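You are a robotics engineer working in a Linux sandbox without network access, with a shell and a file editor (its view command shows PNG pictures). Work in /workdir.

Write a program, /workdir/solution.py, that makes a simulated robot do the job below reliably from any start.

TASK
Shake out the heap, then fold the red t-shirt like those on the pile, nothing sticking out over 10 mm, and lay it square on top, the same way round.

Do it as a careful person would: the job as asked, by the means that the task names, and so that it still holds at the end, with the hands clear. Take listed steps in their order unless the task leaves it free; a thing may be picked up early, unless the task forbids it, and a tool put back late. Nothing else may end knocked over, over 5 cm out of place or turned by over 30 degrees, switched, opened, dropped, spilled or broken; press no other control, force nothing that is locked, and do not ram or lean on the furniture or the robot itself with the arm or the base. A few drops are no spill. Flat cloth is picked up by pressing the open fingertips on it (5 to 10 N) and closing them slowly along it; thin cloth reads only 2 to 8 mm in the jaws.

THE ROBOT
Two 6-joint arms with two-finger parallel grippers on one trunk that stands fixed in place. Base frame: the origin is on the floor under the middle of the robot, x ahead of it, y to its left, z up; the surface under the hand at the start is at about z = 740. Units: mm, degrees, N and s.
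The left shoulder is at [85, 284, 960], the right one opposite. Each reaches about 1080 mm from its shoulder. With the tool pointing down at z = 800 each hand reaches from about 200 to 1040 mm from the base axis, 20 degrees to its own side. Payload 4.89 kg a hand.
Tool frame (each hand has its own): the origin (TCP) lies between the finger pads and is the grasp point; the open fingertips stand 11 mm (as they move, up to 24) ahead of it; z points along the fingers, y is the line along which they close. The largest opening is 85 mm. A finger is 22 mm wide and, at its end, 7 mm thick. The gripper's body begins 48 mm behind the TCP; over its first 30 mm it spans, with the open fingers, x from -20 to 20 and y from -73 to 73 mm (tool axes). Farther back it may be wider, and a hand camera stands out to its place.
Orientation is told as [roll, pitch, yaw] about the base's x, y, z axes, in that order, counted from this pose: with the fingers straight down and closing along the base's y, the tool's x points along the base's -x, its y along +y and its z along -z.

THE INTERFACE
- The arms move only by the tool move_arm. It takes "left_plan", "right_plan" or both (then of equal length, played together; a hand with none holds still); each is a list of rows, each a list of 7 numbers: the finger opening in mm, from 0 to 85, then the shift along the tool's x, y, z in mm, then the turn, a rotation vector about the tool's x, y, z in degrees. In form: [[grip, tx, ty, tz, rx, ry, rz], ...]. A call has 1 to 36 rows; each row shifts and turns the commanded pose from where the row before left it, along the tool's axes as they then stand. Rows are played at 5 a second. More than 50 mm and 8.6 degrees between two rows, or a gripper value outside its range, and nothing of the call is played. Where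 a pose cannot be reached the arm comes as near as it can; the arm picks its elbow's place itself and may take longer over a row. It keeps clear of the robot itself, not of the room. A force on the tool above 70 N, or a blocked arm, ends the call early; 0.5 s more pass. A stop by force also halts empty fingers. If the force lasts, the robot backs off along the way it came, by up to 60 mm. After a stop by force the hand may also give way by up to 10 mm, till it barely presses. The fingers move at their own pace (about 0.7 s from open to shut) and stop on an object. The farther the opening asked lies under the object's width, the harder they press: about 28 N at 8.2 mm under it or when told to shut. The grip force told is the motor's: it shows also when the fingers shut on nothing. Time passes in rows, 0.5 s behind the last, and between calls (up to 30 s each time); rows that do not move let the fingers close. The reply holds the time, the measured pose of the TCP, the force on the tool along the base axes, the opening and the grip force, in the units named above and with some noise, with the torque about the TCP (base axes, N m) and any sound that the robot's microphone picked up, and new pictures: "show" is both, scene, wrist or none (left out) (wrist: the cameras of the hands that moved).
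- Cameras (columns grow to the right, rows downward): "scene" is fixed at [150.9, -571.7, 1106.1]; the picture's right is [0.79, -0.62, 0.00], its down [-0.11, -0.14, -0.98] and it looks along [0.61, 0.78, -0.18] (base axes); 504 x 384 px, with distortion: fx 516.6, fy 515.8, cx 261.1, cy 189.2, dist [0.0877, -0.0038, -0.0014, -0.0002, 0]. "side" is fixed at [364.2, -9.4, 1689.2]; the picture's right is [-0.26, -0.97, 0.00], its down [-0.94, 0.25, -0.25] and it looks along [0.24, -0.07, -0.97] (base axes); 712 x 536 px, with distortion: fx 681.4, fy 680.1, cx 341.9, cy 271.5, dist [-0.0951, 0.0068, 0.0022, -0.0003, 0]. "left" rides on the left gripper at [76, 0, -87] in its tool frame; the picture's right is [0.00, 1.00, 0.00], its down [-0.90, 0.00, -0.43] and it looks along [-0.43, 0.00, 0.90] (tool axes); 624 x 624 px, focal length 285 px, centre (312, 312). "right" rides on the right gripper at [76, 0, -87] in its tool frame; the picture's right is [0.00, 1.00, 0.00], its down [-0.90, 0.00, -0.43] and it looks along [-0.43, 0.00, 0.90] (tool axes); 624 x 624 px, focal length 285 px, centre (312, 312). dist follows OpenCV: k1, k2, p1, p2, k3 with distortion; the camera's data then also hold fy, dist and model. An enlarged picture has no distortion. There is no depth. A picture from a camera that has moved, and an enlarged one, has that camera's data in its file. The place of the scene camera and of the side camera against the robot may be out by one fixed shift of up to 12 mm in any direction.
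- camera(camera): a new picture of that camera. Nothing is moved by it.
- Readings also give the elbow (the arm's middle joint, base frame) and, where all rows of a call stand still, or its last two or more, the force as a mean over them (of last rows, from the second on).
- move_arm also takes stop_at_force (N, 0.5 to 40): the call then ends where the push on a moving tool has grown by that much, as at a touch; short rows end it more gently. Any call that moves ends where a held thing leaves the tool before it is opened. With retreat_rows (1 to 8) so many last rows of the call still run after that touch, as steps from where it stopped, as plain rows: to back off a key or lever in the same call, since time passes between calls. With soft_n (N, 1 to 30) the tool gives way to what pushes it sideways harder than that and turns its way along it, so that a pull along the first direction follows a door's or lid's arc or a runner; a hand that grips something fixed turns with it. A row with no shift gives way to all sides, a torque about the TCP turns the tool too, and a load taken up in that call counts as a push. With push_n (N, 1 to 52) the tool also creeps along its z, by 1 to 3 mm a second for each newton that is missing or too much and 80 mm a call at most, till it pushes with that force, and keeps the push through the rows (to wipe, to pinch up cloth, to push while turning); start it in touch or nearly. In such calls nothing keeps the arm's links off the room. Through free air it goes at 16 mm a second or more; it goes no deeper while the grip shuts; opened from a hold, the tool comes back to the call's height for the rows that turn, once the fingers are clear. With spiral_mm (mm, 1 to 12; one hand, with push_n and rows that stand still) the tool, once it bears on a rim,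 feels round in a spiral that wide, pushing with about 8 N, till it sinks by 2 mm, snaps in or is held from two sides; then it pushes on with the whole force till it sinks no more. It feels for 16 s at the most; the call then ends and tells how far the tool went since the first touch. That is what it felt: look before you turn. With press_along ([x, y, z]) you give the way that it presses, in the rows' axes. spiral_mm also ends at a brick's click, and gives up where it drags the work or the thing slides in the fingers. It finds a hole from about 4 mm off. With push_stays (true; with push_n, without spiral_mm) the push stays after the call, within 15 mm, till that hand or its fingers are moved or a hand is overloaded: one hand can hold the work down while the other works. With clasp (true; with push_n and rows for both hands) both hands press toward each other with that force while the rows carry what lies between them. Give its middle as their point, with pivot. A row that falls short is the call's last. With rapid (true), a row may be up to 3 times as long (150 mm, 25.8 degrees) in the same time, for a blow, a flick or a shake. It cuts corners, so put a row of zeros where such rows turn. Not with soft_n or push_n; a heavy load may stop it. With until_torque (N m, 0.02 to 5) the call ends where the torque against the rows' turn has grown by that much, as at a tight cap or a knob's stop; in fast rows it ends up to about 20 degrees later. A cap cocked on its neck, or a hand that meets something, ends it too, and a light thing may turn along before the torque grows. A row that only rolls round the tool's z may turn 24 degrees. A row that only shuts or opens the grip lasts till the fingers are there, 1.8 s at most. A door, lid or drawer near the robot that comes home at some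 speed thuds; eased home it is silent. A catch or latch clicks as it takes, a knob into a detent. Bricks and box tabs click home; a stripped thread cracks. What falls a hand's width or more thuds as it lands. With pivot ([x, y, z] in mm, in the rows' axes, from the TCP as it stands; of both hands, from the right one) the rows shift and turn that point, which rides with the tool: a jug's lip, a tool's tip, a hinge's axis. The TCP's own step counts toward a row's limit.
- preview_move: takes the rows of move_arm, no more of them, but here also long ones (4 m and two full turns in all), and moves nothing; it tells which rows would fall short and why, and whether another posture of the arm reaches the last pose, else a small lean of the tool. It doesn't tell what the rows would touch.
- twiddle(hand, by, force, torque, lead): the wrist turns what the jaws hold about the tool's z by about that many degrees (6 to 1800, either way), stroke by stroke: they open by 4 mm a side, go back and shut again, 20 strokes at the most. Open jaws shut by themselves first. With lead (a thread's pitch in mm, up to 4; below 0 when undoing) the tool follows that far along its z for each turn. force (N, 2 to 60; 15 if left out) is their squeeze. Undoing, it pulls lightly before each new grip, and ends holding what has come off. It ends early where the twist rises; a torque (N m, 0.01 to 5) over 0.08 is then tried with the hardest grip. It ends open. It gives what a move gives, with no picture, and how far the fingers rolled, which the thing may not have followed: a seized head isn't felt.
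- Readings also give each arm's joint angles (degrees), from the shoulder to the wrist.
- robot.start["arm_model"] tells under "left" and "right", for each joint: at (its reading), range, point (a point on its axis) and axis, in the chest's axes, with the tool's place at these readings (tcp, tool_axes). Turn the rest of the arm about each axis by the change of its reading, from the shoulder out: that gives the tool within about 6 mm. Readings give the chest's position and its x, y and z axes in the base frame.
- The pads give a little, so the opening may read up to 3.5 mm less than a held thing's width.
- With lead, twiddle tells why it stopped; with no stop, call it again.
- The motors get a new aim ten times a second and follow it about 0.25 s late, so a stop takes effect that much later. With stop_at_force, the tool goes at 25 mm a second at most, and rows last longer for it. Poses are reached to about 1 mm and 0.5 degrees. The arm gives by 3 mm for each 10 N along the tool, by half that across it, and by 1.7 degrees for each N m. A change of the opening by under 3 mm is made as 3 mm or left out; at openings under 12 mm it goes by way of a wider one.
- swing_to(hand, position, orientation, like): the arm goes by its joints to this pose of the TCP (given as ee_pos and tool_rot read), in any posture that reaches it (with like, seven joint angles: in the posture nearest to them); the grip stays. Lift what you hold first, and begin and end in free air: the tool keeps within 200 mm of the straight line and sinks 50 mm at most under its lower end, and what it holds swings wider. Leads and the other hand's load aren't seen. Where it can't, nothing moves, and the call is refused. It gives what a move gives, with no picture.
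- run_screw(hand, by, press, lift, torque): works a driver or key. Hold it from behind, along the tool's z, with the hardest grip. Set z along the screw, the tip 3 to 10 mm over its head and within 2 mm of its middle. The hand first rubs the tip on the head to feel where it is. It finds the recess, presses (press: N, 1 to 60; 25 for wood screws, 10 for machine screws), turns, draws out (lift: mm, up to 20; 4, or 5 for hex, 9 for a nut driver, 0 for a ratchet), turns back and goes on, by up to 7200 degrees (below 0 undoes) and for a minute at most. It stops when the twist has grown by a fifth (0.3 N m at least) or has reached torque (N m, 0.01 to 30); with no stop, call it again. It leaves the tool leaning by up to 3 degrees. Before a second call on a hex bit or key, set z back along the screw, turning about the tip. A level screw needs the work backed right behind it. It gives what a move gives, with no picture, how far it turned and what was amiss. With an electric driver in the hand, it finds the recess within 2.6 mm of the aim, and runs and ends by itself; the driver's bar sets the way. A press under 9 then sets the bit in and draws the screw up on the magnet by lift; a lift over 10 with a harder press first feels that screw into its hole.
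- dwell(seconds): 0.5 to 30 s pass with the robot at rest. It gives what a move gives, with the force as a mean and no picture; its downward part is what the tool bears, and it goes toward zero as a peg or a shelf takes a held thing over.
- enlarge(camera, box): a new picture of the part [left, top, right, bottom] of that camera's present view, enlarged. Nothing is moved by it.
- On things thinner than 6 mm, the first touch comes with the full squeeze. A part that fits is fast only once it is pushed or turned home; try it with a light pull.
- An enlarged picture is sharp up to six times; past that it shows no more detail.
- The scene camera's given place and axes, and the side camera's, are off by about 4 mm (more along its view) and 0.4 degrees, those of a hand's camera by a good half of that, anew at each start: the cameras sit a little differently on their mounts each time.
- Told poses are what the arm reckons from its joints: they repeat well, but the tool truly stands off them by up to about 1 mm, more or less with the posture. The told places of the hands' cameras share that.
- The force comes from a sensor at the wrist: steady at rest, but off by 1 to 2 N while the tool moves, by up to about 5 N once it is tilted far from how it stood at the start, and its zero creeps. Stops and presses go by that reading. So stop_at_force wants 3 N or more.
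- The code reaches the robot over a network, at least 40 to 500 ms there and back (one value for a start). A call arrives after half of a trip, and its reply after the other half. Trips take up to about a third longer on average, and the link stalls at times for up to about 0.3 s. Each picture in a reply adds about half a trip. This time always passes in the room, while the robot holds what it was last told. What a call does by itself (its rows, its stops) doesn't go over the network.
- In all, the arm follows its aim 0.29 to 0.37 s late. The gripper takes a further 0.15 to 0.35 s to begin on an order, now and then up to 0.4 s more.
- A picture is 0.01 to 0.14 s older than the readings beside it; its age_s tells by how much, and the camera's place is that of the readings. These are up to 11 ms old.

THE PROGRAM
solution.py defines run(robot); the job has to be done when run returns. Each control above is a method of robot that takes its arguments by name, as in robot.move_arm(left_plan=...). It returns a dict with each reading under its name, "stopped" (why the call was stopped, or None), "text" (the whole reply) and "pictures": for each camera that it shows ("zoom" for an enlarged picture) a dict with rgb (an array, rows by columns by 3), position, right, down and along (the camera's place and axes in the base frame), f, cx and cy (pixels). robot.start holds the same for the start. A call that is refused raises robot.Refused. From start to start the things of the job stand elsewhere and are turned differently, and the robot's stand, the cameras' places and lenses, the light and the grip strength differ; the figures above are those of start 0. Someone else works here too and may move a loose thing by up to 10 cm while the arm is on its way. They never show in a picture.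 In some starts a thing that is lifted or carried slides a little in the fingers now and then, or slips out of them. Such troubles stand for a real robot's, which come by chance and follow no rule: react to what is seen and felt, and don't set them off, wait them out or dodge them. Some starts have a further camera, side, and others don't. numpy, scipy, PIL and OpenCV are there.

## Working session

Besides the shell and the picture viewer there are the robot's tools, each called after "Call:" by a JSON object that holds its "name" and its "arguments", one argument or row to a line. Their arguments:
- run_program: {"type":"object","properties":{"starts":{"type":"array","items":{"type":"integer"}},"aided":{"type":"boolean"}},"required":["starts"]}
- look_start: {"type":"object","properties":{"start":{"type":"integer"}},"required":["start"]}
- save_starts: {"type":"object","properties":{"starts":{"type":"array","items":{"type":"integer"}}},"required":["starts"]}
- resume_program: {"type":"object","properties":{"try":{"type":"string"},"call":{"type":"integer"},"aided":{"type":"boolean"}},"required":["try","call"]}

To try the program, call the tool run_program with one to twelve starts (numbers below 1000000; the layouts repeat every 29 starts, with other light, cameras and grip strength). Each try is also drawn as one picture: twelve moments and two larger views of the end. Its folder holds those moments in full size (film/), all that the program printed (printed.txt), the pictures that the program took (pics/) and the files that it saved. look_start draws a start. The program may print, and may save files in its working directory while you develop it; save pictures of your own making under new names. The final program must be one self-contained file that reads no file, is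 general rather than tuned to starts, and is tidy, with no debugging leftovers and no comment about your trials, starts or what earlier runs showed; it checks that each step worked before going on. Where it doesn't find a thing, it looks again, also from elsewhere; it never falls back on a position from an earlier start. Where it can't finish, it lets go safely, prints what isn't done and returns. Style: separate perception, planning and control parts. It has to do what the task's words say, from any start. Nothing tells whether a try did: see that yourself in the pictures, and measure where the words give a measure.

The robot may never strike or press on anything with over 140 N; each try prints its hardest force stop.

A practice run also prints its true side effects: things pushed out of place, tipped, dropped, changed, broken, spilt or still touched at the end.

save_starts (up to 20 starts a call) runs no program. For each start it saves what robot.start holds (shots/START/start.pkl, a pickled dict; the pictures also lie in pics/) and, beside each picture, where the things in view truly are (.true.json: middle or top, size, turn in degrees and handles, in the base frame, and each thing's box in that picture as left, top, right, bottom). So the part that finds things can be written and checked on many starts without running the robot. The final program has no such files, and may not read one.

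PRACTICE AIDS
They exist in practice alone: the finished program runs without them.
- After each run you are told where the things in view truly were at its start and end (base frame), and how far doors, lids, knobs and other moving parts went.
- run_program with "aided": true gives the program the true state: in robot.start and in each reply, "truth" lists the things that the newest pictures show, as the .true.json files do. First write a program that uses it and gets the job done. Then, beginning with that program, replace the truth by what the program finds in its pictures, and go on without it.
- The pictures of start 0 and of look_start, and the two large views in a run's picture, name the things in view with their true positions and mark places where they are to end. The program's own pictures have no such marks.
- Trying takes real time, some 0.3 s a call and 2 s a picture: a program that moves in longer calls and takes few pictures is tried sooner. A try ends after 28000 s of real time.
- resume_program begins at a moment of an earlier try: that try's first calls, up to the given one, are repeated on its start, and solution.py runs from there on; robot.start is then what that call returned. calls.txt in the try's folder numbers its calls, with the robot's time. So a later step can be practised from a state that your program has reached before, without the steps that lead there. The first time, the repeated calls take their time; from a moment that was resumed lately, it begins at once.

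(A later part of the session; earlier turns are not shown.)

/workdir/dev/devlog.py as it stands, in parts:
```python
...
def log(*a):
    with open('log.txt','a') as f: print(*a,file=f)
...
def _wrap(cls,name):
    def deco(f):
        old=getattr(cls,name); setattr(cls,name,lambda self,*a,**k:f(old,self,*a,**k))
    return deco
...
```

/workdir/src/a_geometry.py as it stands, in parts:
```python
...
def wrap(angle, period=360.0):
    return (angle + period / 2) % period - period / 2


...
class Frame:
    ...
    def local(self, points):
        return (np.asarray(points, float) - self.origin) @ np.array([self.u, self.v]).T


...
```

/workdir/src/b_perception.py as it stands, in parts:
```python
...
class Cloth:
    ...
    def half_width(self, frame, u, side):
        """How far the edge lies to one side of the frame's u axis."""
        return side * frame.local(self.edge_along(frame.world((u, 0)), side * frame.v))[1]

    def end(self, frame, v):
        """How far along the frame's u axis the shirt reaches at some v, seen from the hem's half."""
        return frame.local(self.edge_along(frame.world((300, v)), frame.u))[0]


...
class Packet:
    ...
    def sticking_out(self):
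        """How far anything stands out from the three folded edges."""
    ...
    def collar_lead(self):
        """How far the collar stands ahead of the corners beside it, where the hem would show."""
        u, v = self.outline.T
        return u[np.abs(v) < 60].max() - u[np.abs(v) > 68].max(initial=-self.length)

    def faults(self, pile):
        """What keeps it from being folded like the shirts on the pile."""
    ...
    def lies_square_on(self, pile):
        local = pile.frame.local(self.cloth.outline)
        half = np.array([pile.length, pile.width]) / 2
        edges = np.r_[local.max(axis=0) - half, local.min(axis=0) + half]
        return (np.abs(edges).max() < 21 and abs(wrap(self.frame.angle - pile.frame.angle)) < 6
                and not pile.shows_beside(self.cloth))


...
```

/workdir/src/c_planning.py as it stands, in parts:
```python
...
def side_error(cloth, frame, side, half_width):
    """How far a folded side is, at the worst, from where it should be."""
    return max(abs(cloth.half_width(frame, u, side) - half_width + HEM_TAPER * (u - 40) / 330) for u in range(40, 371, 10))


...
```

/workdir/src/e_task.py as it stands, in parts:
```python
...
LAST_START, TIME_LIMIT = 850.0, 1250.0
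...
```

```bash
cd /workdir; cat src/c_planning.py
```

```text
# ======================================================================================
# Planning
# ======================================================================================

@dataclass(frozen=True)
class Hold:
    """A pinch across an edge: one finger so deep on the cloth, the other outside.

    On many layers the hand leans outward, so that the outer finger still reaches down.
    """
    edge: np.ndarray
    inward: np.ndarray
    depth: float = 22.0
    opening: float = 32.0
    lean: float = 0.0
    z: float = TABLE + 5

    @property
    def point(self):
        return self.edge + self.depth * self.inward

    @property
    def drag(self):
        """How the closing fingers draw the whole shirt along."""
        return (2 - self.opening / 2) * self.inward

    def pose(self):
        middle = self.point - self.opening / 2 * self.inward
        return Pose(at(middle, self.z), heading(self.inward) - 90, -self.lean * self.inward, self.opening)

    def is_clear(self, room):
        """Whether the fingers keep off the other things on the table."""
        return room.on_table([self.point, self.point - self.opening * self.inward]).min() > 16


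def assign(tracks):
    """Share tracks out to the hands.  Returns ({hand: poses}, margin); below 0 it can't be done."""
    options = {}
    for (number, track), hand, flip in itertools.product(enumerate(tracks), HANDS, range(-540, 541, 180)):
        if max(abs(pose.yaw + flip) for pose in track) > 235:
            continue
        poses = [within_reach(hand, pose.but(yaw=pose.yaw + flip), level_fingers=k == 0)
                 for k, pose in enumerate(track)]
        postures = [Posture(hand, pose) for pose in poses]
        margin = min(min(10 * p.reach, 10 * p.from_trunk, 4 * p.twist, 4 * p.above_table) for p in postures)
        strain = [np.subtract(a.lean, b.lean) for a, b in zip(poses, track)]
        cost = (abs(strain[0] @ toward(poses[0].yaw + 90)) * 4 + length(strain[0]) + length(strain[-1]) / 2
                + abs(poses[0].yaw) / 15)
        options.setdefault((number, hand), []).append((poses, postures, margin, cost))
    best = (-np.inf, {}, -1000.0)
    for hands in itertools.permutations(HANDS, len(tracks)):
        for choice in itertools.product(*[options.get(key, []) for key in enumerate(hands)]):
            margin = min(option[2] for option in choice)
            if len(choice) == 2:
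                margin = min([margin] + [a.gap(b) for a, b in zip(choice[0][1], choice[1][1])])
            worth = min(margin, 70) + 5 * min(margin, 10) - sum(option[3] for option in choice)
            if worth > best[0]:
                best = (worth, {hand: option[0] for hand, option in zip(hands, choice)}, margin)
    return best[1:]


def lookout(hand, target, height):
    """A pose from which the hand's camera looks down on the target, a little from its own side."""
    ideal = target + np.array([-0.07 * height, 140.0 * SIDE[hand]])
    for retreat in range(0, 700, 15):
        place = ideal + retreat * unit(ARM_BASE[hand][:2] - ideal)
        off = np.degrees(np.arctan2(target - place, height))
        lean = -np.array([off[0] - 4, off[1] - np.clip(off[1], -14, 14)])
        pose = Pose(np.zeros(3), 0.0, lean, 85.0)
        pose = pose.but(tip=at(place, TABLE + height) - pose.axes() @ [76, 0, -111])
        if Posture(hand, pose).reach > 20:
            break
    return within_reach(hand, pose)


def arm_distance(hand, points):
    return np.linalg.norm(points - ARM_BASE[hand][:2], axis=-1)


@dataclass(frozen=True)
class Spread:
    """One round of lifting, shaking and laying the shirt out by drawing it over the table.

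    The footprint is how it will lie: u is the way it is drawn, the holds end at u = 0, v = offsets.
    """
    kind: str
    holds: tuple
    offsets: tuple
    footprint: np.ndarray
    angles: tuple

    @property
    def drop(self):
        return float(-self.footprint[:, 0].min())


DRAW = 100.0


def sites(room, spread):
    """For each direction the best place to lay the shirt out, the best first."""
    outline = trace(spread.footprint, 18.0)[0]
    swept = np.vstack([outline - [DRAW * part, 0] for part in (0.5, 1.0)])
    outline = np.vstack([outline] + [outline.mean(axis=0) * (1 - part) + part * outline[::5] for part in (0.3, 0.65)])
    places = WORKSPACE.xy[::4, ::4][room.table[::4, ::4] > 10][:, None]
    found = []
    for angle, penalty in spread.angles:
        turn = Frame(np.zeros(2), angle)
        points = places + turn.world(outline)
        clearance = np.minimum(room.on_table(points).min(axis=1),
                               room.over_table(places + turn.world(swept)).min(axis=1) + 15)
        cost = penalty - np.minimum(clearance, 45) - 2 * np.minimum(clearance, 15)
        cost += np.maximum(340 - points[..., 0].min(axis=1), 0)
        distances = np.array([arm_distance(hand, points) for hand in HANDS])
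        cost += 0.5 * np.maximum(distances.min(axis=0).max(axis=1) - 850, 0)
        cost += 0.5 * np.maximum(330 - distances.min(axis=(0, 2)), 0)
        if len(spread.holds) == 2:
            cost += 0.15 * np.maximum(distances.max(axis=(0, 2)) - 880, 0)
        start = places[:, 0] - (spread.drop + DRAW) * turn.u
        cost += 0.4 * np.maximum(275 - start[:, 0], 0)
        cost += 0.3 * np.maximum(np.min([arm_distance(hand, start) for hand in HANDS], axis=0) - 820, 0)
        found.append((cost.min(), Frame(places[cost.argmin(), 0], angle)))
    return [frame for _, frame in sorted(found, key=lambda item: item[0])]


def spread_tracks(spread, site, offsets):
    """Key poses of each hold: pinch, lift, hang over the site, start of the draw, down."""
    points = np.array([hold.point for hold in spread.holds])
    ends = site.world([(0, offset) for offset in offsets])
    if len(points) == 2:
        turn = wrap(heading(ends[0] - ends[1]) - heading(points[0] - points[1]))
    else:
        turn = wrap(site.angle - heading(spread.holds[0].inward), 180)
    high = TABLE + spread.drop + 55
    middle = site.world((-spread.drop / 2, 0))
    draw = spread.drop + DRAW
    while min(site.world((-draw, offset))[0] for offset in offsets) < 290:
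        draw -= 5
    tracks = []
    for hold, end in zip(spread.holds, ends):
        pinch = hold.pose()
        hanging = end - site.origin
        halfway = Frame(np.zeros(2), -turn / 2).world(hanging)
        yaw = pinch.yaw + turn
        if spread.kind in ("ends", "sleeves"):
            yaw += np.clip(wrap(heading(-hanging) - heading(hold.inward) - turn), -60, 60)
        track = [pinch, Pose(pinch.tip + 70 * UP, pinch.yaw),
                 Pose(at((points.mean(axis=0) + middle) / 2 + halfway, high - 40), (pinch.yaw + yaw) / 2),
                 Pose(at(middle + hanging, high), yaw),
                 Pose(at(end - draw * site.u, TABLE + spread.drop + 12), yaw),
                 Pose(at(end - (spread.drop - 65) * site.u, TABLE + spread.drop - 65), yaw),
                 Pose(at(end - 45 * site.u, TABLE + 48), yaw, 12 * site.u),
                 Pose(at(end, TABLE + 16), yaw, 25 * site.u)]
        tracks.append(track)
    return tracks


def plan_spread(room, spread):
    """Returns ({hand: key poses}, site), or None if the arms can't do this round anywhere."""
    orders = [spread.offsets] + ([spread.offsets[::-1]] if spread.kind == "hem" else [])
    for site, offsets in itertools.product(sites(room, spread)[:6], orders):
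        plan, margin = assign(spread_tracks(spread, site, offsets))
        if margin > 8:
            return plan, site
    return None


def fan(*middles, spread=30, step=10):
    return tuple((middle + off, 0.3 * abs(off)) for middle in middles for off in range(-spread, spread + 1, step))


def tip_hold(cloth, tip):
    """A hold on a point that sticks out, the jaws closing toward the cloth behind it."""
    near = cloth.points[np.linalg.norm(cloth.points - tip, axis=1) < 35]
    return Hold(tip, unit(near.mean(axis=0) - tip), 26, 36)


def cuff_hold(cuff):
    return Hold(cuff.origin, -cuff.u, 18, 30)


def corner_hold(cloth, corner, outward, sideways, inset=15.0, **size):
    """A hold across the edge that faces outward, next to the corner it makes with the sideways edge."""
    side = cloth.edge_along(corner - 22 * outward - 40 * sideways, sideways)
    return Hold(cloth.edge_along(side - inset * sideways - 15 * outward, outward), -outward, **size)


def hem_spread(cloth, corners):
    """Take the hem by its corners and draw the shirt out away from the robot."""
    across = unit(corners[0] - corners[1])
    outward = np.array([across[1], -across[0]])
    holds = tuple(corner_hold(cloth, corner, outward, side * across) for corner, side in zip(corners, (1, -1)))
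    slack = np.clip(2 * HEM[1] - 6 - length(corners[0] - corners[1]), 0, 30)
    half = (length(holds[0].point - holds[1].point) + slack) / 2
    return Spread("hem", holds, (half, -half), PATTERN - [HEM[0] - holds[0].depth, 0], fan(0))


def single_spread(hold):
    footprint = np.array([(20, 45), (-425, 110), (-425, -110), (20, -45)], float)
    return Spread("single", (hold,), (0.0,), footprint, fan(0, 180, spread=45, step=15))


def pair_spread(kind, holds):
    """Take both ends of the shirt, the first one to the left, and draw it out toward the robot."""
    half = np.clip(length(holds[0].point - holds[1].point) + 14, 260, 385) / 2
    footprint = np.array([(25, half + 20), (-90, half + 10), (-110, 160), (-260, 150), (-260, -150),
                          (-110, -160), (-90, -half - 10), (25, -half - 20)], float)
    return Spread(kind, tuple(holds), (-half, half), footprint, fan(180))


def end_hold(cloth, direction):
    """A hold on the end of the shirt in a direction, and whether that end is a sleeve."""
    tip = cloth.farthest(direction)
    cuffs = [cuff for cuff in find_cuffs(cloth) if length(tip - cuff.origin) < 70]
    return (cuff_hold(cuffs[0]), True) if cuffs else (tip_hold(cloth, tip), False)


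def sleeve_holds(fit):
    """Holds on the sleeves of a shirt whose yoke lies open: the wearer's right one first."""
    cloth, holds = fit.cloth, []
    for side in (1, -1) if cloth.print is None else (-1, 1):
        expected = fit.frame.world(on_side((140, 208), side))
        cuffs = [cuff for cuff in find_cuffs(cloth) if length(cuff.origin - expected) < 60]
        near = cloth.outline[np.linalg.norm(cloth.outline - expected, axis=1) < 100]
        if not len(near):
            return None
        tip = near[np.argmax(near @ (0.5 * fit.frame.u + side * fit.frame.v))]
        holds.append(cuff_hold(cuffs[0]) if cuffs else tip_hold(cloth, tip))
    return holds


def heap_holds(cloth):
    """Holds by which a heap may be lifted: cuffs first, then the points that stick out most."""
    middle = cloth.points.mean(axis=0)
    radii = np.linalg.norm(cloth.outline - middle, axis=1)
    peaks = np.nonzero(radii == ndimage.maximum_filter1d(radii, 41, mode="wrap"))[0]
    return ([cuff_hold(cuff) for cuff in find_cuffs(cloth)]
            + [tip_hold(cloth, cloth.outline[k]) for k in sorted(peaks, key=lambda k: -radii[k])])


def middle_hold(cloth, pile):
    """A pinch into the midst of the cloth, on the pile if it lies there."""
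    depth = cloth.grid.depth(cloth.mask)
    on_pile = np.abs(pile.frame.local(cloth.grid.xy)).max(axis=-1) < pile.width / 2 - 25
    place = cloth.grid.xy[np.unravel_index(np.argmax(depth + 500 * (on_pile & (depth > 18))), depth.shape)]
    return Hold(place - (0, 20), toward(90), 40, 40, z=(pile.top if pile.distance(place) < 30 else TABLE) + 10)


def streak(history, *kinds):
    """The kinds of the latest rounds, as far back as they are among these."""
    return list(itertools.takewhile(lambda kind: kind in kinds, (kind for kind, _ in reversed(history))))


def next_spreads(fit, room, pile, history):
    """The rounds that may open the shirt further, the best first.  History holds (kind, site) of those done.

    Drawn out by one cuff it shows the other; drawn out by both it shows its hem; drawn out by the
    hem it lies flat.
    """
    cloth, rounds = fit.cloth, []
    corners, singles = find_hem(cloth), len(streak(history, "single"))
    holds = heap_holds(cloth)
    if corners and cloth.print is None and len(streak(history, "hem")) < 2:
        rounds.append(hem_spread(cloth, corners))
    if singles:
        drawn = history[-1][1].u
        (first, _), (second, is_cuff) = end_hold(cloth, drawn), end_hold(cloth, -drawn)
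        if is_cuff or singles > 1:
            rounds.append(pair_spread("ends", (first, second)))
        holds.insert(0, second)
    elif fit.shows_yoke() and (sleeves := sleeve_holds(fit)):
        if "sleeves" not in streak(history, "sleeves", "hem", "ends"):
            rounds.append(pair_spread("sleeves", sleeves))
        holds.insert(0, sleeves[0])
    rounds += [single_spread(hold) for hold in holds]
    return ([spread for spread in rounds if all(hold.is_clear(room) for hold in spread.holds)]
            + [single_spread(middle_hold(cloth, pile))])


def fold_track(hold, goal, height, end_z, lean=35.0):
    """Carry a held edge over in an arc and set it down at the goal."""
    pinch = hold.pose()
    start, way = pinch.tip[:2], unit(goal - hold.point)
    track = [pinch]
    for part, rise, tilt in ((0.14, 0.5, 0.0), (0.32, 0.88, 0.1), (0.5, 1.0, 0.3), (0.7, 0.88, 0.6),
                             (0.88, 0.5, 0.9), (1.0, 0.0, 1.0)):
        z = pinch.tip[2] + part * (end_z - pinch.tip[2]) + rise * height
        track.append(Pose(at(start + part * (goal - start), z), pinch.yaw, tilt * lean * way))
    return track


VARIANT = dict(hinge=174, u=84, inset=14, depth=24, lean=5, sweep=30, over=24, taut=3)
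HEM_TAPER = 9.0


def side_holds(cloth, frame, side):
    """Holds on the sleeve and on the hem of one side; None for an end that is folded in already."""
    outward = side * frame.v
    level = cloth.end(frame, side * 60) - 16
    sleeve, hem = cloth.half_width(frame, VARIANT["u"], side), cloth.half_width(frame, level, side)
    return [Hold(frame.world((VARIANT["u"], side * min(VARIANT["hinge"] + 14, sleeve + 8))), -outward, 28, 28) if sleeve > 145 else None,
            Hold(frame.world((level, side * hem)), -outward, 19, 28) if hem > 120 else None]


def ready_to_fold(fit, room, history):
    """Whether the shirt was just laid out flat on its face, its collar toward the robot, with room round it."""
    laid = len(streak(history, "hem"))
    if not laid or not fit.lies_flat() or fit.cloth.print is not None or abs(fit.frame.angle) > 45:
        return False
    holds = [hold for side in (1, -1) for hold in side_holds(fit.cloth, fit.frame, side)]
    return all(holds) and (laid > 1 or all(hold.is_clear(room) for hold in holds))


def side_fold_tracks(cloth, frame, side, half_width):
    """Fold one side onto the back, the sleeve turned back on it.

    The hem end is made narrower, as it will lie under the other half.
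    """
    own, opposite = (cloth.half_width(frame, 345, sign) for sign in (side, -side))
    narrow = half_width - HEM_TAPER
    hem_fold = narrow + np.clip(narrow - opposite if opposite < 115 else (own - opposite) / 2, -10, 10)
    tracks = []
    for hold, fold, z in zip(side_holds(cloth, frame, side), (half_width + 1, hem_fold - 6), (TABLE + 21, TABLE + 17)):
        if hold:
            radius = side * frame.local(hold.point)[1] - fold
            goal = hold.point + hold.drag + (2 * radius - 5) * hold.inward
            tracks.append(fold_track(hold, goal, min(radius + 5, 0.6 * radius + 20), z))
    return tracks


def side_error(cloth, frame, side, half_width):
    """How far a folded side is, at the worst, from where it should be."""
    return max(abs(cloth.half_width(frame, u, side) - half_width + HEM_TAPER * (u - 40) / 330) for u in range(40, 371, 10))


def half_fold_tracks(cloth, frame, misses):
    """Bring the shoulders over to the hem, so that the front lies on top and hides the rest."""
    hem = max(cloth.end(frame, v) for v in (-60, 0, 60))
    middle = (cloth.half_width(frame, hem - 40, 1) - cloth.half_width(frame, hem - 40, -1)) / 2
    depth = VARIANT["depth"] + 2 * misses
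    holds = [corner_hold(cloth, frame.world(on_side(SHOULDER, side)), -frame.u, side * frame.v, VARIANT["inset"],
                         depth=depth, opening=depth + 10, lean=VARIANT["lean"]) for side in (1, -1)]
    held = frame.local([hold.point for hold in holds])
    shift = middle - held[:, 1].mean()
    return [fold_track(hold, frame.world((hem + VARIANT["over"] - u, v + shift)) + hold.drag, 115, TABLE + 26)
            for hold, (u, v) in zip(holds, held)]


def transfer_tracks(packet, pile, goal, height):
    """Take the packet by all its layers beside the shoulders and draw it to the goal at a height."""
    frame, level = packet.frame, packet.length / 2 - 48
    turn = wrap(goal.angle - frame.angle)
    drop = level + packet.length / 2
    clear = pile.top + drop + 30
    lean, floor = (11, pile.top) if length(frame.origin - pile.frame.origin) < 170 else (16, TABLE)
    tracks = []
    for side in (1, -1):
        edge = packet.cloth.edge_along(frame.world((level, 0)), side * frame.v)
        hold = Hold(edge, -side * frame.v, 30, 46, lean, floor + 8)
        pinch = hold.pose()
        v = frame.local(hold.point)[1] + VARIANT["taut"] * side

        def over_goal(u, z, lean):
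            return Pose(at(goal.world((u, v)), z), pinch.yaw + turn, lean * side * goal.v)

        tracks.append([pinch,
                       Pose(at(frame.world((level - 15, v)), floor + 80), pinch.yaw, 22 * side * frame.v),
                       Pose(at(frame.world((level - 70, v)), clear), pinch.yaw, 25 * side * frame.v),
                       over_goal(-packet.length / 2 - 8, clear, 25),
                       over_goal(-packet.length / 2 + 17, height + drop - 15, 25),
                       over_goal(level - 38, height + 62, 30),
                       over_goal(level + 7, height + 18, 35)])
    return tracks
```

```bash
cd /workdir; cat src/d_control.py src/e_task.py
```

```text
# ======================================================================================
# Control
# ======================================================================================

EMPTY_JAWS, FULL_JAWS = 1.0, 14.0


class Mishap(Exception):
    """A step didn't go as planned."""


class Missed(Mishap):
    """The cloth wasn't taken; it still lies as it did, though perhaps elsewhere."""


class Slipped(Mishap):
    """The cloth slid out of a hand."""


class Hands:
    """Moves the two hands along poses and keeps their latest readings."""

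    def __init__(self, robot):
        self.robot, self.reading = robot, robot.start
        self.grip = {hand: 85.0 for hand in HANDS}

    def pose(self, hand):
        axes = Rotation.from_euler("xyz", self.reading[hand + "_tool_rot"], degrees=True).as_matrix() @ POINTING_DOWN
        tip = np.array(self.reading[hand + "_ee_pos"], float) + FINGERTIP * axes[:, 2]
        back = -axes[:, 2]
        lean = unit(back[:2]) * np.degrees(np.arccos(np.clip(back[2], -1, 1)))
        yaw = heading(Rotation.from_rotvec([lean[1], -lean[0], 0], degrees=True).apply(-axes[:, 0]))
        bearing = arm_heading(hand, tip + TOOL_LENGTH * back)
        return Pose(tip, bearing + wrap(yaw - bearing), lean, self.grip[hand])

    @staticmethod
    def row(start, goal):
        axes = start.axes()
        turn = Rotation.from_matrix(axes.T @ goal.axes()).as_rotvec(degrees=True)
        return [float(value) for value in (goal.grip, *(axes.T @ (goal.tcp() - start.tcp())), *turn)]

    def split(self, keys, step):
        """Steps through the key poses, short enough for one row each; the hands keep in time."""
        here = {hand: self.pose(hand) for hand in keys}
        paths = {hand: [] for hand in keys}
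        for k in range(max(len(poses) for poses in keys.values())):
            goal = {hand: poses[min(k, len(poses) - 1)] for hand, poses in keys.items()}
            rows = np.array([self.row(here[hand], goal[hand]) for hand in keys])
            turn = max(abs(goal[hand].yaw - here[hand].yaw) for hand in keys)
            count = int(np.ceil(max(0.5, np.linalg.norm(rows[:, 1:4], axis=1).max() / step,
                                    np.linalg.norm(rows[:, 4:], axis=1).max() / 8, turn / 8)))
            for hand in keys:
                paths[hand] += [here[hand].blend(goal[hand], (n + 1) / count) for n in range(count)]
            here = goal
        return paths

    def play(self, paths, **options):
        """Play one pose a row; raises Mishap if the hands don't get to the end."""
        for first in range(0, len(next(iter(paths.values()))), 36):
            part = {hand: path[first:first + 36] for hand, path in paths.items()}
            plans = {hand + "_plan": [self.row(a, b) for a, b in zip([self.pose(hand)] + path, path)]
                     for hand, path in part.items()}
            try:
                self.reading = self.robot.move_arm(**plans, **options)
            except self.robot.Refused as refusal:
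                raise Mishap(f"a move was refused ({refusal})") from refusal
            self.grip.update({hand: path[-1].grip for hand, path in part.items()})
            stop = self.reading["stopped"]
            if stop:
                raise (Slipped if "left the tool" in stop else Mishap)(stop)
            if "push_n" not in options and any(length(self.pose(hand).tip - path[-1].tip) > 20
                                               for hand, path in part.items()):
                raise Mishap("a hand fell short of its goal")

    def move(self, keys, step=46.0, rest=0, **options):
        paths = self.split(keys, step)
        paths = self.split({hand: [within_reach(hand, pose, spare=4.0) for pose in path]
                            for hand, path in paths.items()}, 49.0)
        self.play({hand: path + path[-1:] * rest for hand, path in paths.items()}, **options)

    def least_gap(self, keys):
        paths = self.split(keys, 46.0)
        count = len(next(iter(paths.values())))
        return min(Posture("left", paths["left"][k] if "left" in paths else self.pose("left")).gap(
            Posture("right", paths["right"][k] if "right" in paths else self.pose("right"))) for k in range(count))

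    def travel(self, goals, then=None, **options):
        """Bring the empty hands to their goals, above the things on the table and past each other."""
        def raised(pose, z):
            return pose.but(tip=at(pose.tip, max(pose.tip[2], z)))

        start = {hand: raised(self.pose(hand), TABLE + 110) for hand in HANDS}
        goals = {hand: goals.get(hand) or Pose(at((480, 400 * SIDE[hand]), TABLE + 380), grip=85.0) for hand in HANDS}
        apart = {hand: start[hand].blend(goals[hand], 0.5).shifted([0, 130 * SIDE[hand], 60]) for hand in HANDS}
        routes = [{hand: [start[hand], goals[hand]] for hand in HANDS},
                  {hand: [start[hand], raised(apart[hand], TABLE + 300), goals[hand]] for hand in HANDS}]
        routes += [{first: [start[first], goals[first], goals[first]],
                    other(first): [start[other(first)], start[other(first)], goals[other(first)]]} for first in HANDS]
        route = max(routes, key=lambda keys: min(self.least_gap(keys), 20))
        self.move({hand: route[hand] + (then or {}).get(hand, []) for hand in HANDS}, **options)

    def photo(self, hand):
        neighbour = Posture(other(hand), self.pose(other(hand)))
        return Photo(self.reading["pictures"][hand], neighbour, self.grip[hand] > 80)

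    def photos(self, goals):
        self.travel(goals, rest=1, show="wrist")
        return [self.photo(hand) for hand in HANDS]

    def hover(self, poses):
        """Stand above the places of a pinch; returns what each hand sees from there."""
        self.travel({hand: pose.shifted(80 * UP) for hand, pose in poses.items()}, rest=1, show="wrist")
        return {hand: self.photo(hand) for hand in poses}

    def pinch(self, poses, force=7.0):
        """Press the open fingertips on the cloth and shut them."""
        def touching(pose):
            axes = pose.axes()
            return pose.shifted(UP * (11 * abs(axes[2, 0]) + pose.grip / 2 * abs(axes[2, 1])))

        self.move({hand: [touching(pose).shifted(18 * UP), touching(pose)] for hand, pose in poses.items()})
        for rows in (4, 10):
            self.play({hand: [self.pose(hand)] * rows for hand in poses}, push_n=force)
            if all(self.reading[hand + "_force"][2] > force / 2 for hand in poses):
                break
        self.play({hand: [self.pose(hand).but(grip=0.0)] for hand in poses})
        if not all(EMPTY_JAWS <= self.reading[hand + "_width"] <= FULL_JAWS for hand in poses):
            self.release(poses)
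            raise Missed("the fingers didn't get the cloth")

    def release(self, hands, opening=26.0, stroke=None):
        """Open a little, slip the fingers out along their length, or stroke the edge flat, and rise."""
        keys = {}
        for hand in hands:
            pose = self.pose(hand).but(grip=opening)
            out = pose.shifted(-30 * pose.axes()[:, 2] if stroke is None else at(stroke, 8))
            keys[hand] = [pose, out, out.shifted(50 * UP)]
        self.move(keys, step=30)

    def shake(self, hands, direction):
        beats = [(45, 30), (45, 30), (-45, 0), (-45, 0), (45, 30), (45, 30), (0, 0), (0, 0)]
        self.play({hand: [within_reach(hand, self.pose(hand).shifted(at(along * direction, up)), spare=4.0)
                          for along, up in beats] for hand in hands}, rapid=True)

    def carry(self, plan, step, opening=26.0, stroke=None):
        """Pinch at the first pose of each hand, follow the others and let go."""
        self.pinch({hand: poses[0] for hand, poses in plan.items()})
        self.move({hand: poses[1:] for hand, poses in plan.items()}, step)
        self.release(plan, opening, stroke)

    def spread(self, plan, direction):
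        """Pinch, lift, shake, draw the cloth out over the table and let go."""
        self.pinch({hand: poses[0] for hand, poses in plan.items()})
        self.move({hand: poses[1:4] for hand, poses in plan.items()})
        self.shake(plan, direction)
        self.move({hand: poses[4:] for hand, poses in plan.items()}, 42)
        self.release(plan)

    def let_go(self, place):
        """Lay whatever the hands still hold on the table round a free place, and open them."""
        shut = [hand for hand in HANDS if self.reading[hand + "_width"] < FULL_JAWS]
        holding = {hand: self.pose(hand).but(grip=0.0) for hand in shut if self.reading[hand + "_width"] >= EMPTY_JAWS}
        middle = np.mean([pose.tip for pose in holding.values()] or [at(place, TABLE)], axis=0)
        if middle[2] > TABLE + 90:
            poses = {hand: self.pose(hand).but(grip=0.0, lean=(0.0, 0.0)) for hand in shut}
            with suppress(Mishap):
                self.move({hand: [pose.shifted(at(place, max(middle[2], TABLE + 300)) - middle),
                                  pose.shifted(at(place, TABLE + (60 if hand in holding else 260)) - middle)]
                           for hand, pose in poses.items()}, 35)
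        for _ in range(2 if shut else 0):
            with suppress(Mishap):
                return self.release(shut)


# ======================================================================================
# Task
# ======================================================================================

VANTAGES = [(560, 220, 1140, 14), (640, 200, 1140, 0), (720, 220, 1120, -14),
            (560, 480, 1160, 0), (760, 450, 1140, -10), (450, 150, 1200, 0)]
TRIES = 4
ATTEMPTS = 6
LAST_START, TIME_LIMIT = 850.0, 1250.0


class Job:
    """The steps of the job, each checked by a fresh look at the shirt."""

    def __init__(self, robot):
        self.hands = Hands(robot)
        self.room = self.pile = self.cloth = None
        self.doubted = False
        self.attempts = 0
        self.stage = "shaken out"

    @property
    def time(self):
        return self.hands.reading["t"]

    @property
    def may_start_over(self):
        return self.attempts < ATTEMPTS and self.time < LAST_START

    def demand(self, faults):
        """Give up this attempt over any fault, as long as another one can follow."""
        if faults and self.may_start_over:
            raise Mishap(" and ".join(faults))

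    # Looking

    def survey(self):
        """Look over the table until the shirt and the pile are found; returns the shirt's place."""
        photos = []
        for x, y, z, lean in VANTAGES:
            photos += self.hands.photos({hand: Pose(at((x, y * SIDE[hand]), z), 0.0, (lean, 0.0), 85.0)
                                         for hand in HANDS})
            if len(photos) < 6:
                continue
            shirt, pile = spot_shirt(photos), spot_pile(photos)
            if shirt is not None and (pile or self.pile):
                self.room = self.room or Room(bare_table(photos, shirt) | under_shirt(photos, shirt))
                if pile and self.measure_pile(pile[0]) or self.pile:
                    return shirt
        raise Mishap("the red t-shirt or the pile isn't to be seen")

    def measure_pile(self, place):
        for height in (330, 420, 500):
            photos = self.hands.photos({hand: lookout(hand, place, height) for hand in HANDS})
            pile, spotted = find_pile(photos), spot_pile(photos)
            if pile:
                self.pile = pile
                return True
            place = spotted[0] if spotted else place
        return False

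    def look(self, place, height=480, z=TABLE + 4):
        """See the whole shirt, looking elsewhere if it isn't at the place."""
        for _ in range(TRIES):
            photos = self.hands.photos({hand: lookout(hand, place, height) for hand in HANDS})
            middle = spot_shirt(photos)
            if middle is None:
                place = self.survey()
                continue
            self.cloth = Cloth(photos, middle, z)
            if self.cloth.whole:
                self.room = self.room.updated(photos, middle)
                return self.cloth
            place, height = self.cloth.middle, min(height + 70, 560)
        raise Mishap("the whole shirt doesn't come into view")

    def look_at_strip(self, frame):
        """The frame of the shirt as it lies on its face."""
        found = find_collar(self.look(frame.world((190, 0)), 450), frame.angle)
        if found is None:
            raise Mishap("the collar doesn't lie flat")
        return found

    def look_at_packet(self, frame, floor):
        return Packet(self.look(frame.origin, floor - TABLE + 320, floor + 14), frame.angle)

    # Handling

    def approach(self, plan):
        """Go above the holds and make sure that the shirt still lies there."""
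        photos = self.hands.hover({hand: poses[0] for hand, poses in plan.items()})
        moved = any(has_moved(self.cloth, photo, plan[hand][0].tip[:2]) for hand, photo in photos.items())
        self.doubted = moved and not self.doubted
        if self.doubted:
            raise Missed("the shirt lies elsewhere now")

    def spread(self, rounds):
        """Do the first of these rounds that the arms can; returns its kind and site."""
        for spread in rounds:
            planned = plan_spread(self.room, spread)
            if planned:
                plan, site = planned
                self.approach(plan)
                self.hands.spread(plan, site.u)
                self.look(site.world((-spread.drop / 2, 0)))
                return spread.kind, site
        raise Mishap("the hands can't get at the shirt")

    def carry(self, tracks, step, opening, stroke=None):
        """Move the cloth along the tracks; returns False if it wasn't taken and still lies as it did."""
        plan, margin = assign(tracks)
        if margin < -15:
            raise Mishap("the hands can't get at the shirt there")
        try:
            self.approach(plan)
            self.hands.carry(plan, step, opening, stroke)
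        except Missed:
            return False
        return True

    # Steps

    def shake_out(self):
        """Spread the shirt until it lies flat on its face; returns its frame."""
        self.stage = "shaken out"
        history, misses = [], 0
        while not ready_to_fold(fit := Fit(self.cloth), self.room, history):
            if self.time > TIME_LIMIT:
                raise Mishap("it doesn't come to lie flat")
            rounds = next_spreads(fit, self.room, self.pile, history)
            try:
                history.append(self.spread(rounds[misses // 2 % len(rounds):]))
                misses = 0
            except Missed:
                misses += 1
                self.look(self.cloth.middle)
            except Slipped:
                history = []
                self.recover()
        return find_collar(self.cloth, fit.frame.angle) or fit.frame

    def fold_side(self, frame, side):
        self.stage = "folded"
        half_width = self.pile.width / 2
        for _ in range(TRIES):
            tracks = side_fold_tracks(self.cloth, frame, side, half_width)
            if not tracks:
                break
            self.carry(tracks, 25, 22)
            frame = self.look_at_strip(frame)
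        self.demand(["a side isn't folded straight"] * (side_error(self.cloth, frame, side, half_width) > 16))
        return frame

    def fold_in_half(self, frame):
        for misses in range(TRIES):
            if self.carry(half_fold_tracks(self.cloth, frame, misses), 35, 28, VARIANT["sweep"] * frame.u if VARIANT["sweep"] else None):
                packet = self.look_at_packet(Frame(frame.world((280, 0)), frame.angle), TABLE)
                self.demand(packet.faults(self.pile))
                return packet
            frame = self.look_at_strip(frame)
        raise Mishap("the fingers don't get the shoulders")

    def move_packet(self, packet, goal, height):
        for _ in range(TRIES):
            if self.carry(transfer_tracks(packet, self.pile, goal, height), 35, 34):
                packet = self.look_at_packet(goal, height)
                self.demand(packet.faults(self.pile))
                return packet
            packet = self.look_at_packet(packet.frame, self.cloth.z - 14)
        raise Mishap("the fingers don't get the folded shirt")

    def stack(self, packet):
        """Lay the packet on the pile; if it lies askew, take it back and lay it again."""
        self.stage = "laid on the pile"
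        table = packet.frame
        for tries_left in reversed(range(TRIES - 1)):
            if not self.measure_pile(self.pile.frame.origin):
                self.survey()
            packet = self.move_packet(packet, self.pile.frame, self.pile.top)
            if packet.lies_square_on(self.pile):
                return packet.faults(self.pile)
            if tries_left:
                packet = self.move_packet(packet, table, TABLE)
        return packet.faults(self.pile) + ["it doesn't lie square on the pile"]

    def let_go(self):
        if self.room:
            self.hands.let_go(self.room.roomiest())

    def recover(self):
        """Put down what the hands hold and find the shirt again."""
        self.let_go()
        self.look(self.room.roomiest() if self.cloth else self.survey(), 480 if self.cloth else 330)

    def do(self):
        """Returns what is left undone."""
        while True:
            self.attempts += 1
            try:
                self.recover()
                frame = self.shake_out()
                for side in (1, -1):
                    frame = self.fold_side(frame, side)
                return self.stack(self.fold_in_half(frame))
            except Mishap as mishap:
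                if not self.may_start_over:
                    return [f"the shirt isn't {self.stage}: {mishap}"]
                print(f"Starting over: {mishap}.")


def run(robot):
    job = Job(robot)
    try:
        undone = job.do()
    finally:
        job.let_go()
        with suppress(Mishap):
            job.hands.travel({})
    print("Not done: " + "; ".join(undone) + "." if undone else "The shirt lies folded on the pile.")
```

```bash
cd /workdir; cat dev/devlog.py; cat dev/mk.sh; cat dev/e10.py; cat dev/load.py; cat dev/mont.py; cat dev/t16.py; ls runs
```

```text
import time
def log(*a):
    with open('log.txt','a') as f: print(*a,file=f)
_T=[time.time()]; _N=[0]; SHOWN=[None]
def _wrap(cls,name):
    def deco(f):
        old=getattr(cls,name); setattr(cls,name,lambda self,*a,**k:f(old,self,*a,**k))
    return deco
@_wrap(Hands,'play')
def _(old,s,paths,**o):
    if SHOWN[0] and 'show' not in o and any(p[-1].grip==0 for p in paths.values()): o['show']=SHOWN[0]
    try: old(s,paths,**o)
    except Mishap as m: log('  MISHAP',m); raise
    finally:
        r=s.reading
        log('  move',len(next(iter(paths.values()))),*[k for k in o if k!='show'],'t',r['t'],'real %.0f'%(time.time()-_T[0]),'SLIPPED' if s.slipped else '',*['%s %s %d %s e%.0f w%s %s'%(h[0],s.pose(h).tip.round().astype(int).tolist(),round(s.pose(h).yaw),np.round(s.pose(h).lean).astype(int).tolist(),length(s.pose(h).tip-v[-1].tip),r[h+'_width'],r[h+'_force']) for h,v in paths.items()]); _T[0]=time.time()
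        tr=r.get('truth')
        for t in ((tr['things'] if isinstance(tr,dict) else tr) if tr else []):
            if 'red' in t['name'] and 'shirt' in t['name']: log('  TRUE',{k:t[k] for k in ('centre','own_corners','neck','lies_open','top_z')})
def dump(name,cloth,marks=(),polys=(),new=True):
    photos=cloth.photos; half=270 if cloth.area>45000 or np.ptp(cloth.outline,axis=0).max()>300 else 180
    g=Grid(cloth.middle-half,cloth.middle+half,half/270); rgb,seen=photos[0].rectify(g,cloth.z); b,s2=photos[-1].rectify(g,cloth.z)
    first=(seen&~s2)|(seen&(g.xy[...,1]>cloth.middle[1]))
    im=np.ascontiguousarray(np.clip(np.where(first[...,None],rgb,b)[::-1,::-1,::-1]*200,0,255).astype('u1'))
    px=lambda P:np.round((539-(np.asarray(P,float)-g.low)/g.step)[...,::-1]).astype('i4')
    for P in polys: cv2.polylines(im,[px(P)],True,(255,0,0),1,cv2.LINE_AA)
    for P in marks: cv2.circle(im,tuple(int(c) for c in px(P)),4,(0,160,0),-1)
    _N[0]+=new; cv2.putText(im,'%s %s'%(name,cloth.middle.round()),(4,530),0,0.6,(160,0,160),1); cv2.imwrite('v%02d.png'%_N[0],im)
@_wrap(Job,'look')
def _(old,s,*a,**k):
    c=old(s,*a,**k); dump('t%.0f'%s.hands.reading['t'],c,polys=[s.pile.corners()] if s.pile else []); log('LOOK',_N[0],'area',c.area,'print',c.print); return c
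@_wrap(Job,'approach')
def _(old,s,plan):
    dump('t%.0f'%s.hands.reading['t'],s.cloth,[p[k].tip[:2] for p in plan.values() for k in ((0,) if p[3].tip[2]>1000 else (0,-1))],[s.pile.corners()],False)
    try: old(s,plan)
    except Missed as m: log('MISSED',m); raise
@_wrap(Job,'measure_pile')
def _(old,s,*a):
    old(s,*a); p=s.pile; log('PILE',p.frame.origin.round(),round(p.frame.angle,1),round(p.length),round(p.width),round(p.top))
_ps=plan_spread
def plan_spread(room,sp):
    r=_ps(room,sp); log('SPREAD',len(sp.holds),'opposed' if sp.opposed else '',r and (list(r[0]),r[1])); return r
#!/bin/bash
cd /workdir; cat src/[a-z]_*.py dev/devlog.py "$@" > solution.py; python3 -c "import ast;ast.parse(open('solution.py').read())"
SHOWN[0]='scene'; TIME_LIMIT=135
@_wrap(Job,'fold_sides')
def _(old,s,frame):
    y=s.pile.frame.origin[1]
    VARIANT.update(min([(-205,dict(lean=35)),(-135,dict(lean=55)),(-255,dict(lean=55,edge=True)),(-187,dict(lean=45,hinge=180))],key=lambda k:abs(k[0]-y))[1]); log(VARIANT)
    f=old(s,frame); P=f.local(s.cloth.outline)
    for sd in (1,-1): log('WIDTH',[int((sd*P[abs(P[:,0]-u)<4,1]).max()) for u in (28,45,70,100,130,160,200,240,280,320,360)],P[:,0].max().round())
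    s.hands.robot.camera(camera='scene'); return f
@_wrap(Job,'stack')
def _(old,s,frame):
    log('PACKET',square_up(s.cloth.outline,s.cloth.normals,frame.angle)); old(s,frame); P=s.pile.frame.local(s.cloth.outline); log('FINAL',P.min(0).round(),P.max(0).round()); s.hands.robot.camera(camera='scene')
import glob,json,cv2,numpy as np,sys
src=''.join(open(f).read() for f in sorted(glob.glob('/workdir/src/[a-z]_*.py')))
import types; S=types.ModuleType('S'); sys.modules['S']=S; exec(compile(src,'S','exec'),S.__dict__)
def log(*a): print(*a)
S.log=log
def pic(path):
    p=json.load(open(path.replace('.png','.json'))); p['rgb']=cv2.imread(path)[...,::-1].copy(); return p
def photo(path):
    p=pic(path); ph=S.Photo(p)
    if 'zoom' in path:
        ph.clear[:]=1; ph.clear[ph.rgb.max(-1)<0.3]=0; ph.clear[:2]=ph.clear[-2:]=0; ph.clear[:,:2]=ph.clear[:,-2:]=0
    return ph
def truth(s):
    T={}
    for f in glob.glob(f'/workdir/shots/{s%29}/pics/*.true.json'):
        for t in json.load(open(f))['things']: T[t['name']]=t
    return T
def show(rgb): return np.ascontiguousarray(np.clip(rgb[::-1,::-1,::-1]*200,0,255).astype('u1'))
def px(grid,P):
    c=(np.asarray(P,float)-grid.low)/grid.step; n=np.array(grid.xy.shape[:2])-1; return np.round((n-c)[...,::-1]).astype('i4')
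def tile(ims,cols,out,size=None):
    if size: ims=[cv2.resize(i,None,fx=size/max(i.shape),fy=size/max(i.shape),interpolation=cv2.INTER_AREA) for i in ims]
    h=max(i.shape[0] for i in ims); w=max(i.shape[1] for i in ims); rows=(len(ims)+cols-1)//cols; M=np.zeros((rows*h,cols*w,3),'u1')
    for k,im in enumerate(ims): M[k//cols*h:k//cols*h+im.shape[0],k%cols*w:k%cols*w+im.shape[1]]=im
    cv2.imwrite(out,M)
def looks(run):
    """pairs of pictures taken with open jaws from lookouts, in order"""
    out=[]
    for f in sorted(glob.glob(f'/workdir/runs/{run}/pics/*_left.json')):
        g=f.replace('_left','_right')
        try: a,b=json.load(open(f)),json.load(open(g))
        except FileNotFoundError: continue
        if abs(a['position'][2]-b['position'][2])<3 and a['position'][2]>1050 and abs(a['position'][1]-b['position'][1])<300: out.append([f[:-5]+'.png',g[:-5]+'.png'])
    return out
def cloth_of(pair,z=744):
    ph=[photo(f) for f in pair]; return S.Cloth(ph,S.spot_shirt(ph),z)
import sys,cv2,numpy as np,os
out,cols,size=sys.argv[1],int(sys.argv[2]),int(sys.argv[3]); ims=[]
fs=[f for f in sys.argv[4:] if os.path.exists(f)]; many=len({f.split('/')[1] for f in fs})>1
for f in fs:
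    im=cv2.imread(f); k=size/max(im.shape[:2]); im=cv2.resize(im,None,fx=k,fy=k,interpolation=cv2.INTER_AREA if k<1 else cv2.INTER_CUBIC)
    cv2.putText(im,(f.split('/')[1].replace('start','')+' ' if many else '')+os.path.basename(f)[:-4],(3,14),0,0.5,(255,0,255),1); ims.append(im)
h=max(i.shape[0] for i in ims); w=max(i.shape[1] for i in ims); M=np.zeros(((len(ims)+cols-1)//cols*h,min(cols,len(ims))*w,3),'u1')
for k,im in enumerate(ims): M[k//cols*h:k//cols*h+im.shape[0],k%cols*w:k%cols*w+im.shape[1]]=im
cv2.imwrite(out,M)
import sys,time; sys.path.insert(0,'dev')
from load import *
np.set_printoptions(precision=0,suppress=True)
for run,zs in (('018_start9',(796,754)),('017_start21',(796,754))):
    L=looks(run); pile=S.find_pile([photo(f) for f in L[-3]])
    for k,z in zip((-1,-2),zs):
        P=S.Packet(cloth_of(L[k],z),10); print(run,P.frame,P.length,P.width,P.sticking_out(),P.collar_lead(),P.faults(pile),P.lies_square_on(pile),pile.shows_beside(P.cloth))
c=P.cloth
for s in range(29):
    y=[t for n,t in truth(s).items() if 'yellow t-shirt' in n][0]
    pile=S.Pile(S.Frame(np.array(y['centre'][:2]),S.wrap(y['yaw']+90)),189,172,781,50)
    # the packet of the last run, shifted to a plausible place
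    import copy; Q=copy.copy(P); Q.cloth=copy.copy(c); d=np.array([640,y['centre'][1]+300])-P.frame.origin
    Q.cloth.grid=copy.copy(c.grid); Q.cloth.grid.low=c.grid.low+d; Q.frame=S.Frame(P.frame.origin+d,P.frame.angle)
    plan,m=S.assign(S.transfer_tracks(Q,pile,pile.frame,pile.top))
    print(s,pile.frame.origin,round(pile.frame.angle),'margin %.0f'%m,{h[0]:([int(S.Posture(h,p).reach) for p in v],v[-1].lean) for h,v in plan.items()} if m<60 else '')
003_start0
004_start0
004_start13
004_start19
004_start9
005_start0
005_start13
005_start17
005_start19
005_start21
005_start22
005_start8
005_start9
006_start21
007_start21
008_start21
009_start21
010_start0
010_start1
010_start10
010_start12
010_start14
010_start2
010_start3
010_start4
010_start5
010_start6
010_start7
010_start9
011_start0
011_start22
011_start4
011_start9
012_start21
013_start0
013_start22
013_start4
013_start9
014_start0
015_start9
016_start22
017_start0
017_start21
017_start4
017_start9
018_start0
018_start22
018_start4
018_start9
019_start9
020_start9
021_start9
```

```bash
cd /workdir; python3 - <<'E'
s=open('dev/devlog.py').read()
s=s.replace("'SLIPPED' if s.slipped else '',","")
s=s.replace("""    old(s,*a); p=s.pile; log('PILE',p.frame.origin.round(),round(p.frame.angle,1),round(p.length),round(p.width),round(p.top))""",
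"""    r=old(s,*a); p=s.pile
    log('PILE',r,*([p.frame.origin.round(),round(p.frame.angle,1),round(p.length),round(p.width),round(p.top)] if p else [])); return r""")
s=s.replace("len(sp.holds),'opposed' if sp.opposed else ''","sp.kind")
s+='''
@_wrap(Job,'look_at_strip')
def _(old,s,*a):
    f=old(s,*a); c=s.cloth
    for sd in (1,-1): log('WIDTH',[int(c.half_width(f,u,sd)) for u in (28,45,70,100,130,160,200,240,280,320,360)],'err %.0f'%side_error(c,f,sd,s.pile.width/2),'end',[int(c.end(f,v)) for v in (-60,0,60)])
    return f
@_wrap(Job,'look_at_packet')
def _(old,s,*a):
    p=old(s,*a); P=s.pile.frame.local(p.cloth.outline)
    log('PACKET',p.frame.origin.round(),'ang %.1f L %.0f W %.0f fill %.2f out %.1f lead %.1f'%(p.frame.angle,p.length,p.width,p.cloth.area/p.length/p.width,p.sticking_out(),p.collar_lead()),p.faults(s.pile),'onpile',P.min(0).round(),P.max(0).round(),'turn %.1f'%wrap(p.frame.angle-s.pile.frame.angle),p.lies_square_on(s.pile))
    s.hands.robot.camera(camera='scene')
    return p
_print=print
def print(*a,**k):
    if 'file' not in k: log('PRINT',*a)
    _print(*a,**k)
'''
open('dev/devlog.py','w').write(s)
E
cat > dev/e12.py <<'E'
LAST_START=330; TIME_LIMIT=480
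E
bash dev/mk.sh dev/e12.py; python3 -c "
import sys; sys.path.insert(0,'/workdir'); import solution"; ls shots
```

```text
0
1
10
11
12
13
14
15
16
17
18
19
2
20
21
22
23
24
25
26
27
28
3
4
5
6
7
8
9
```

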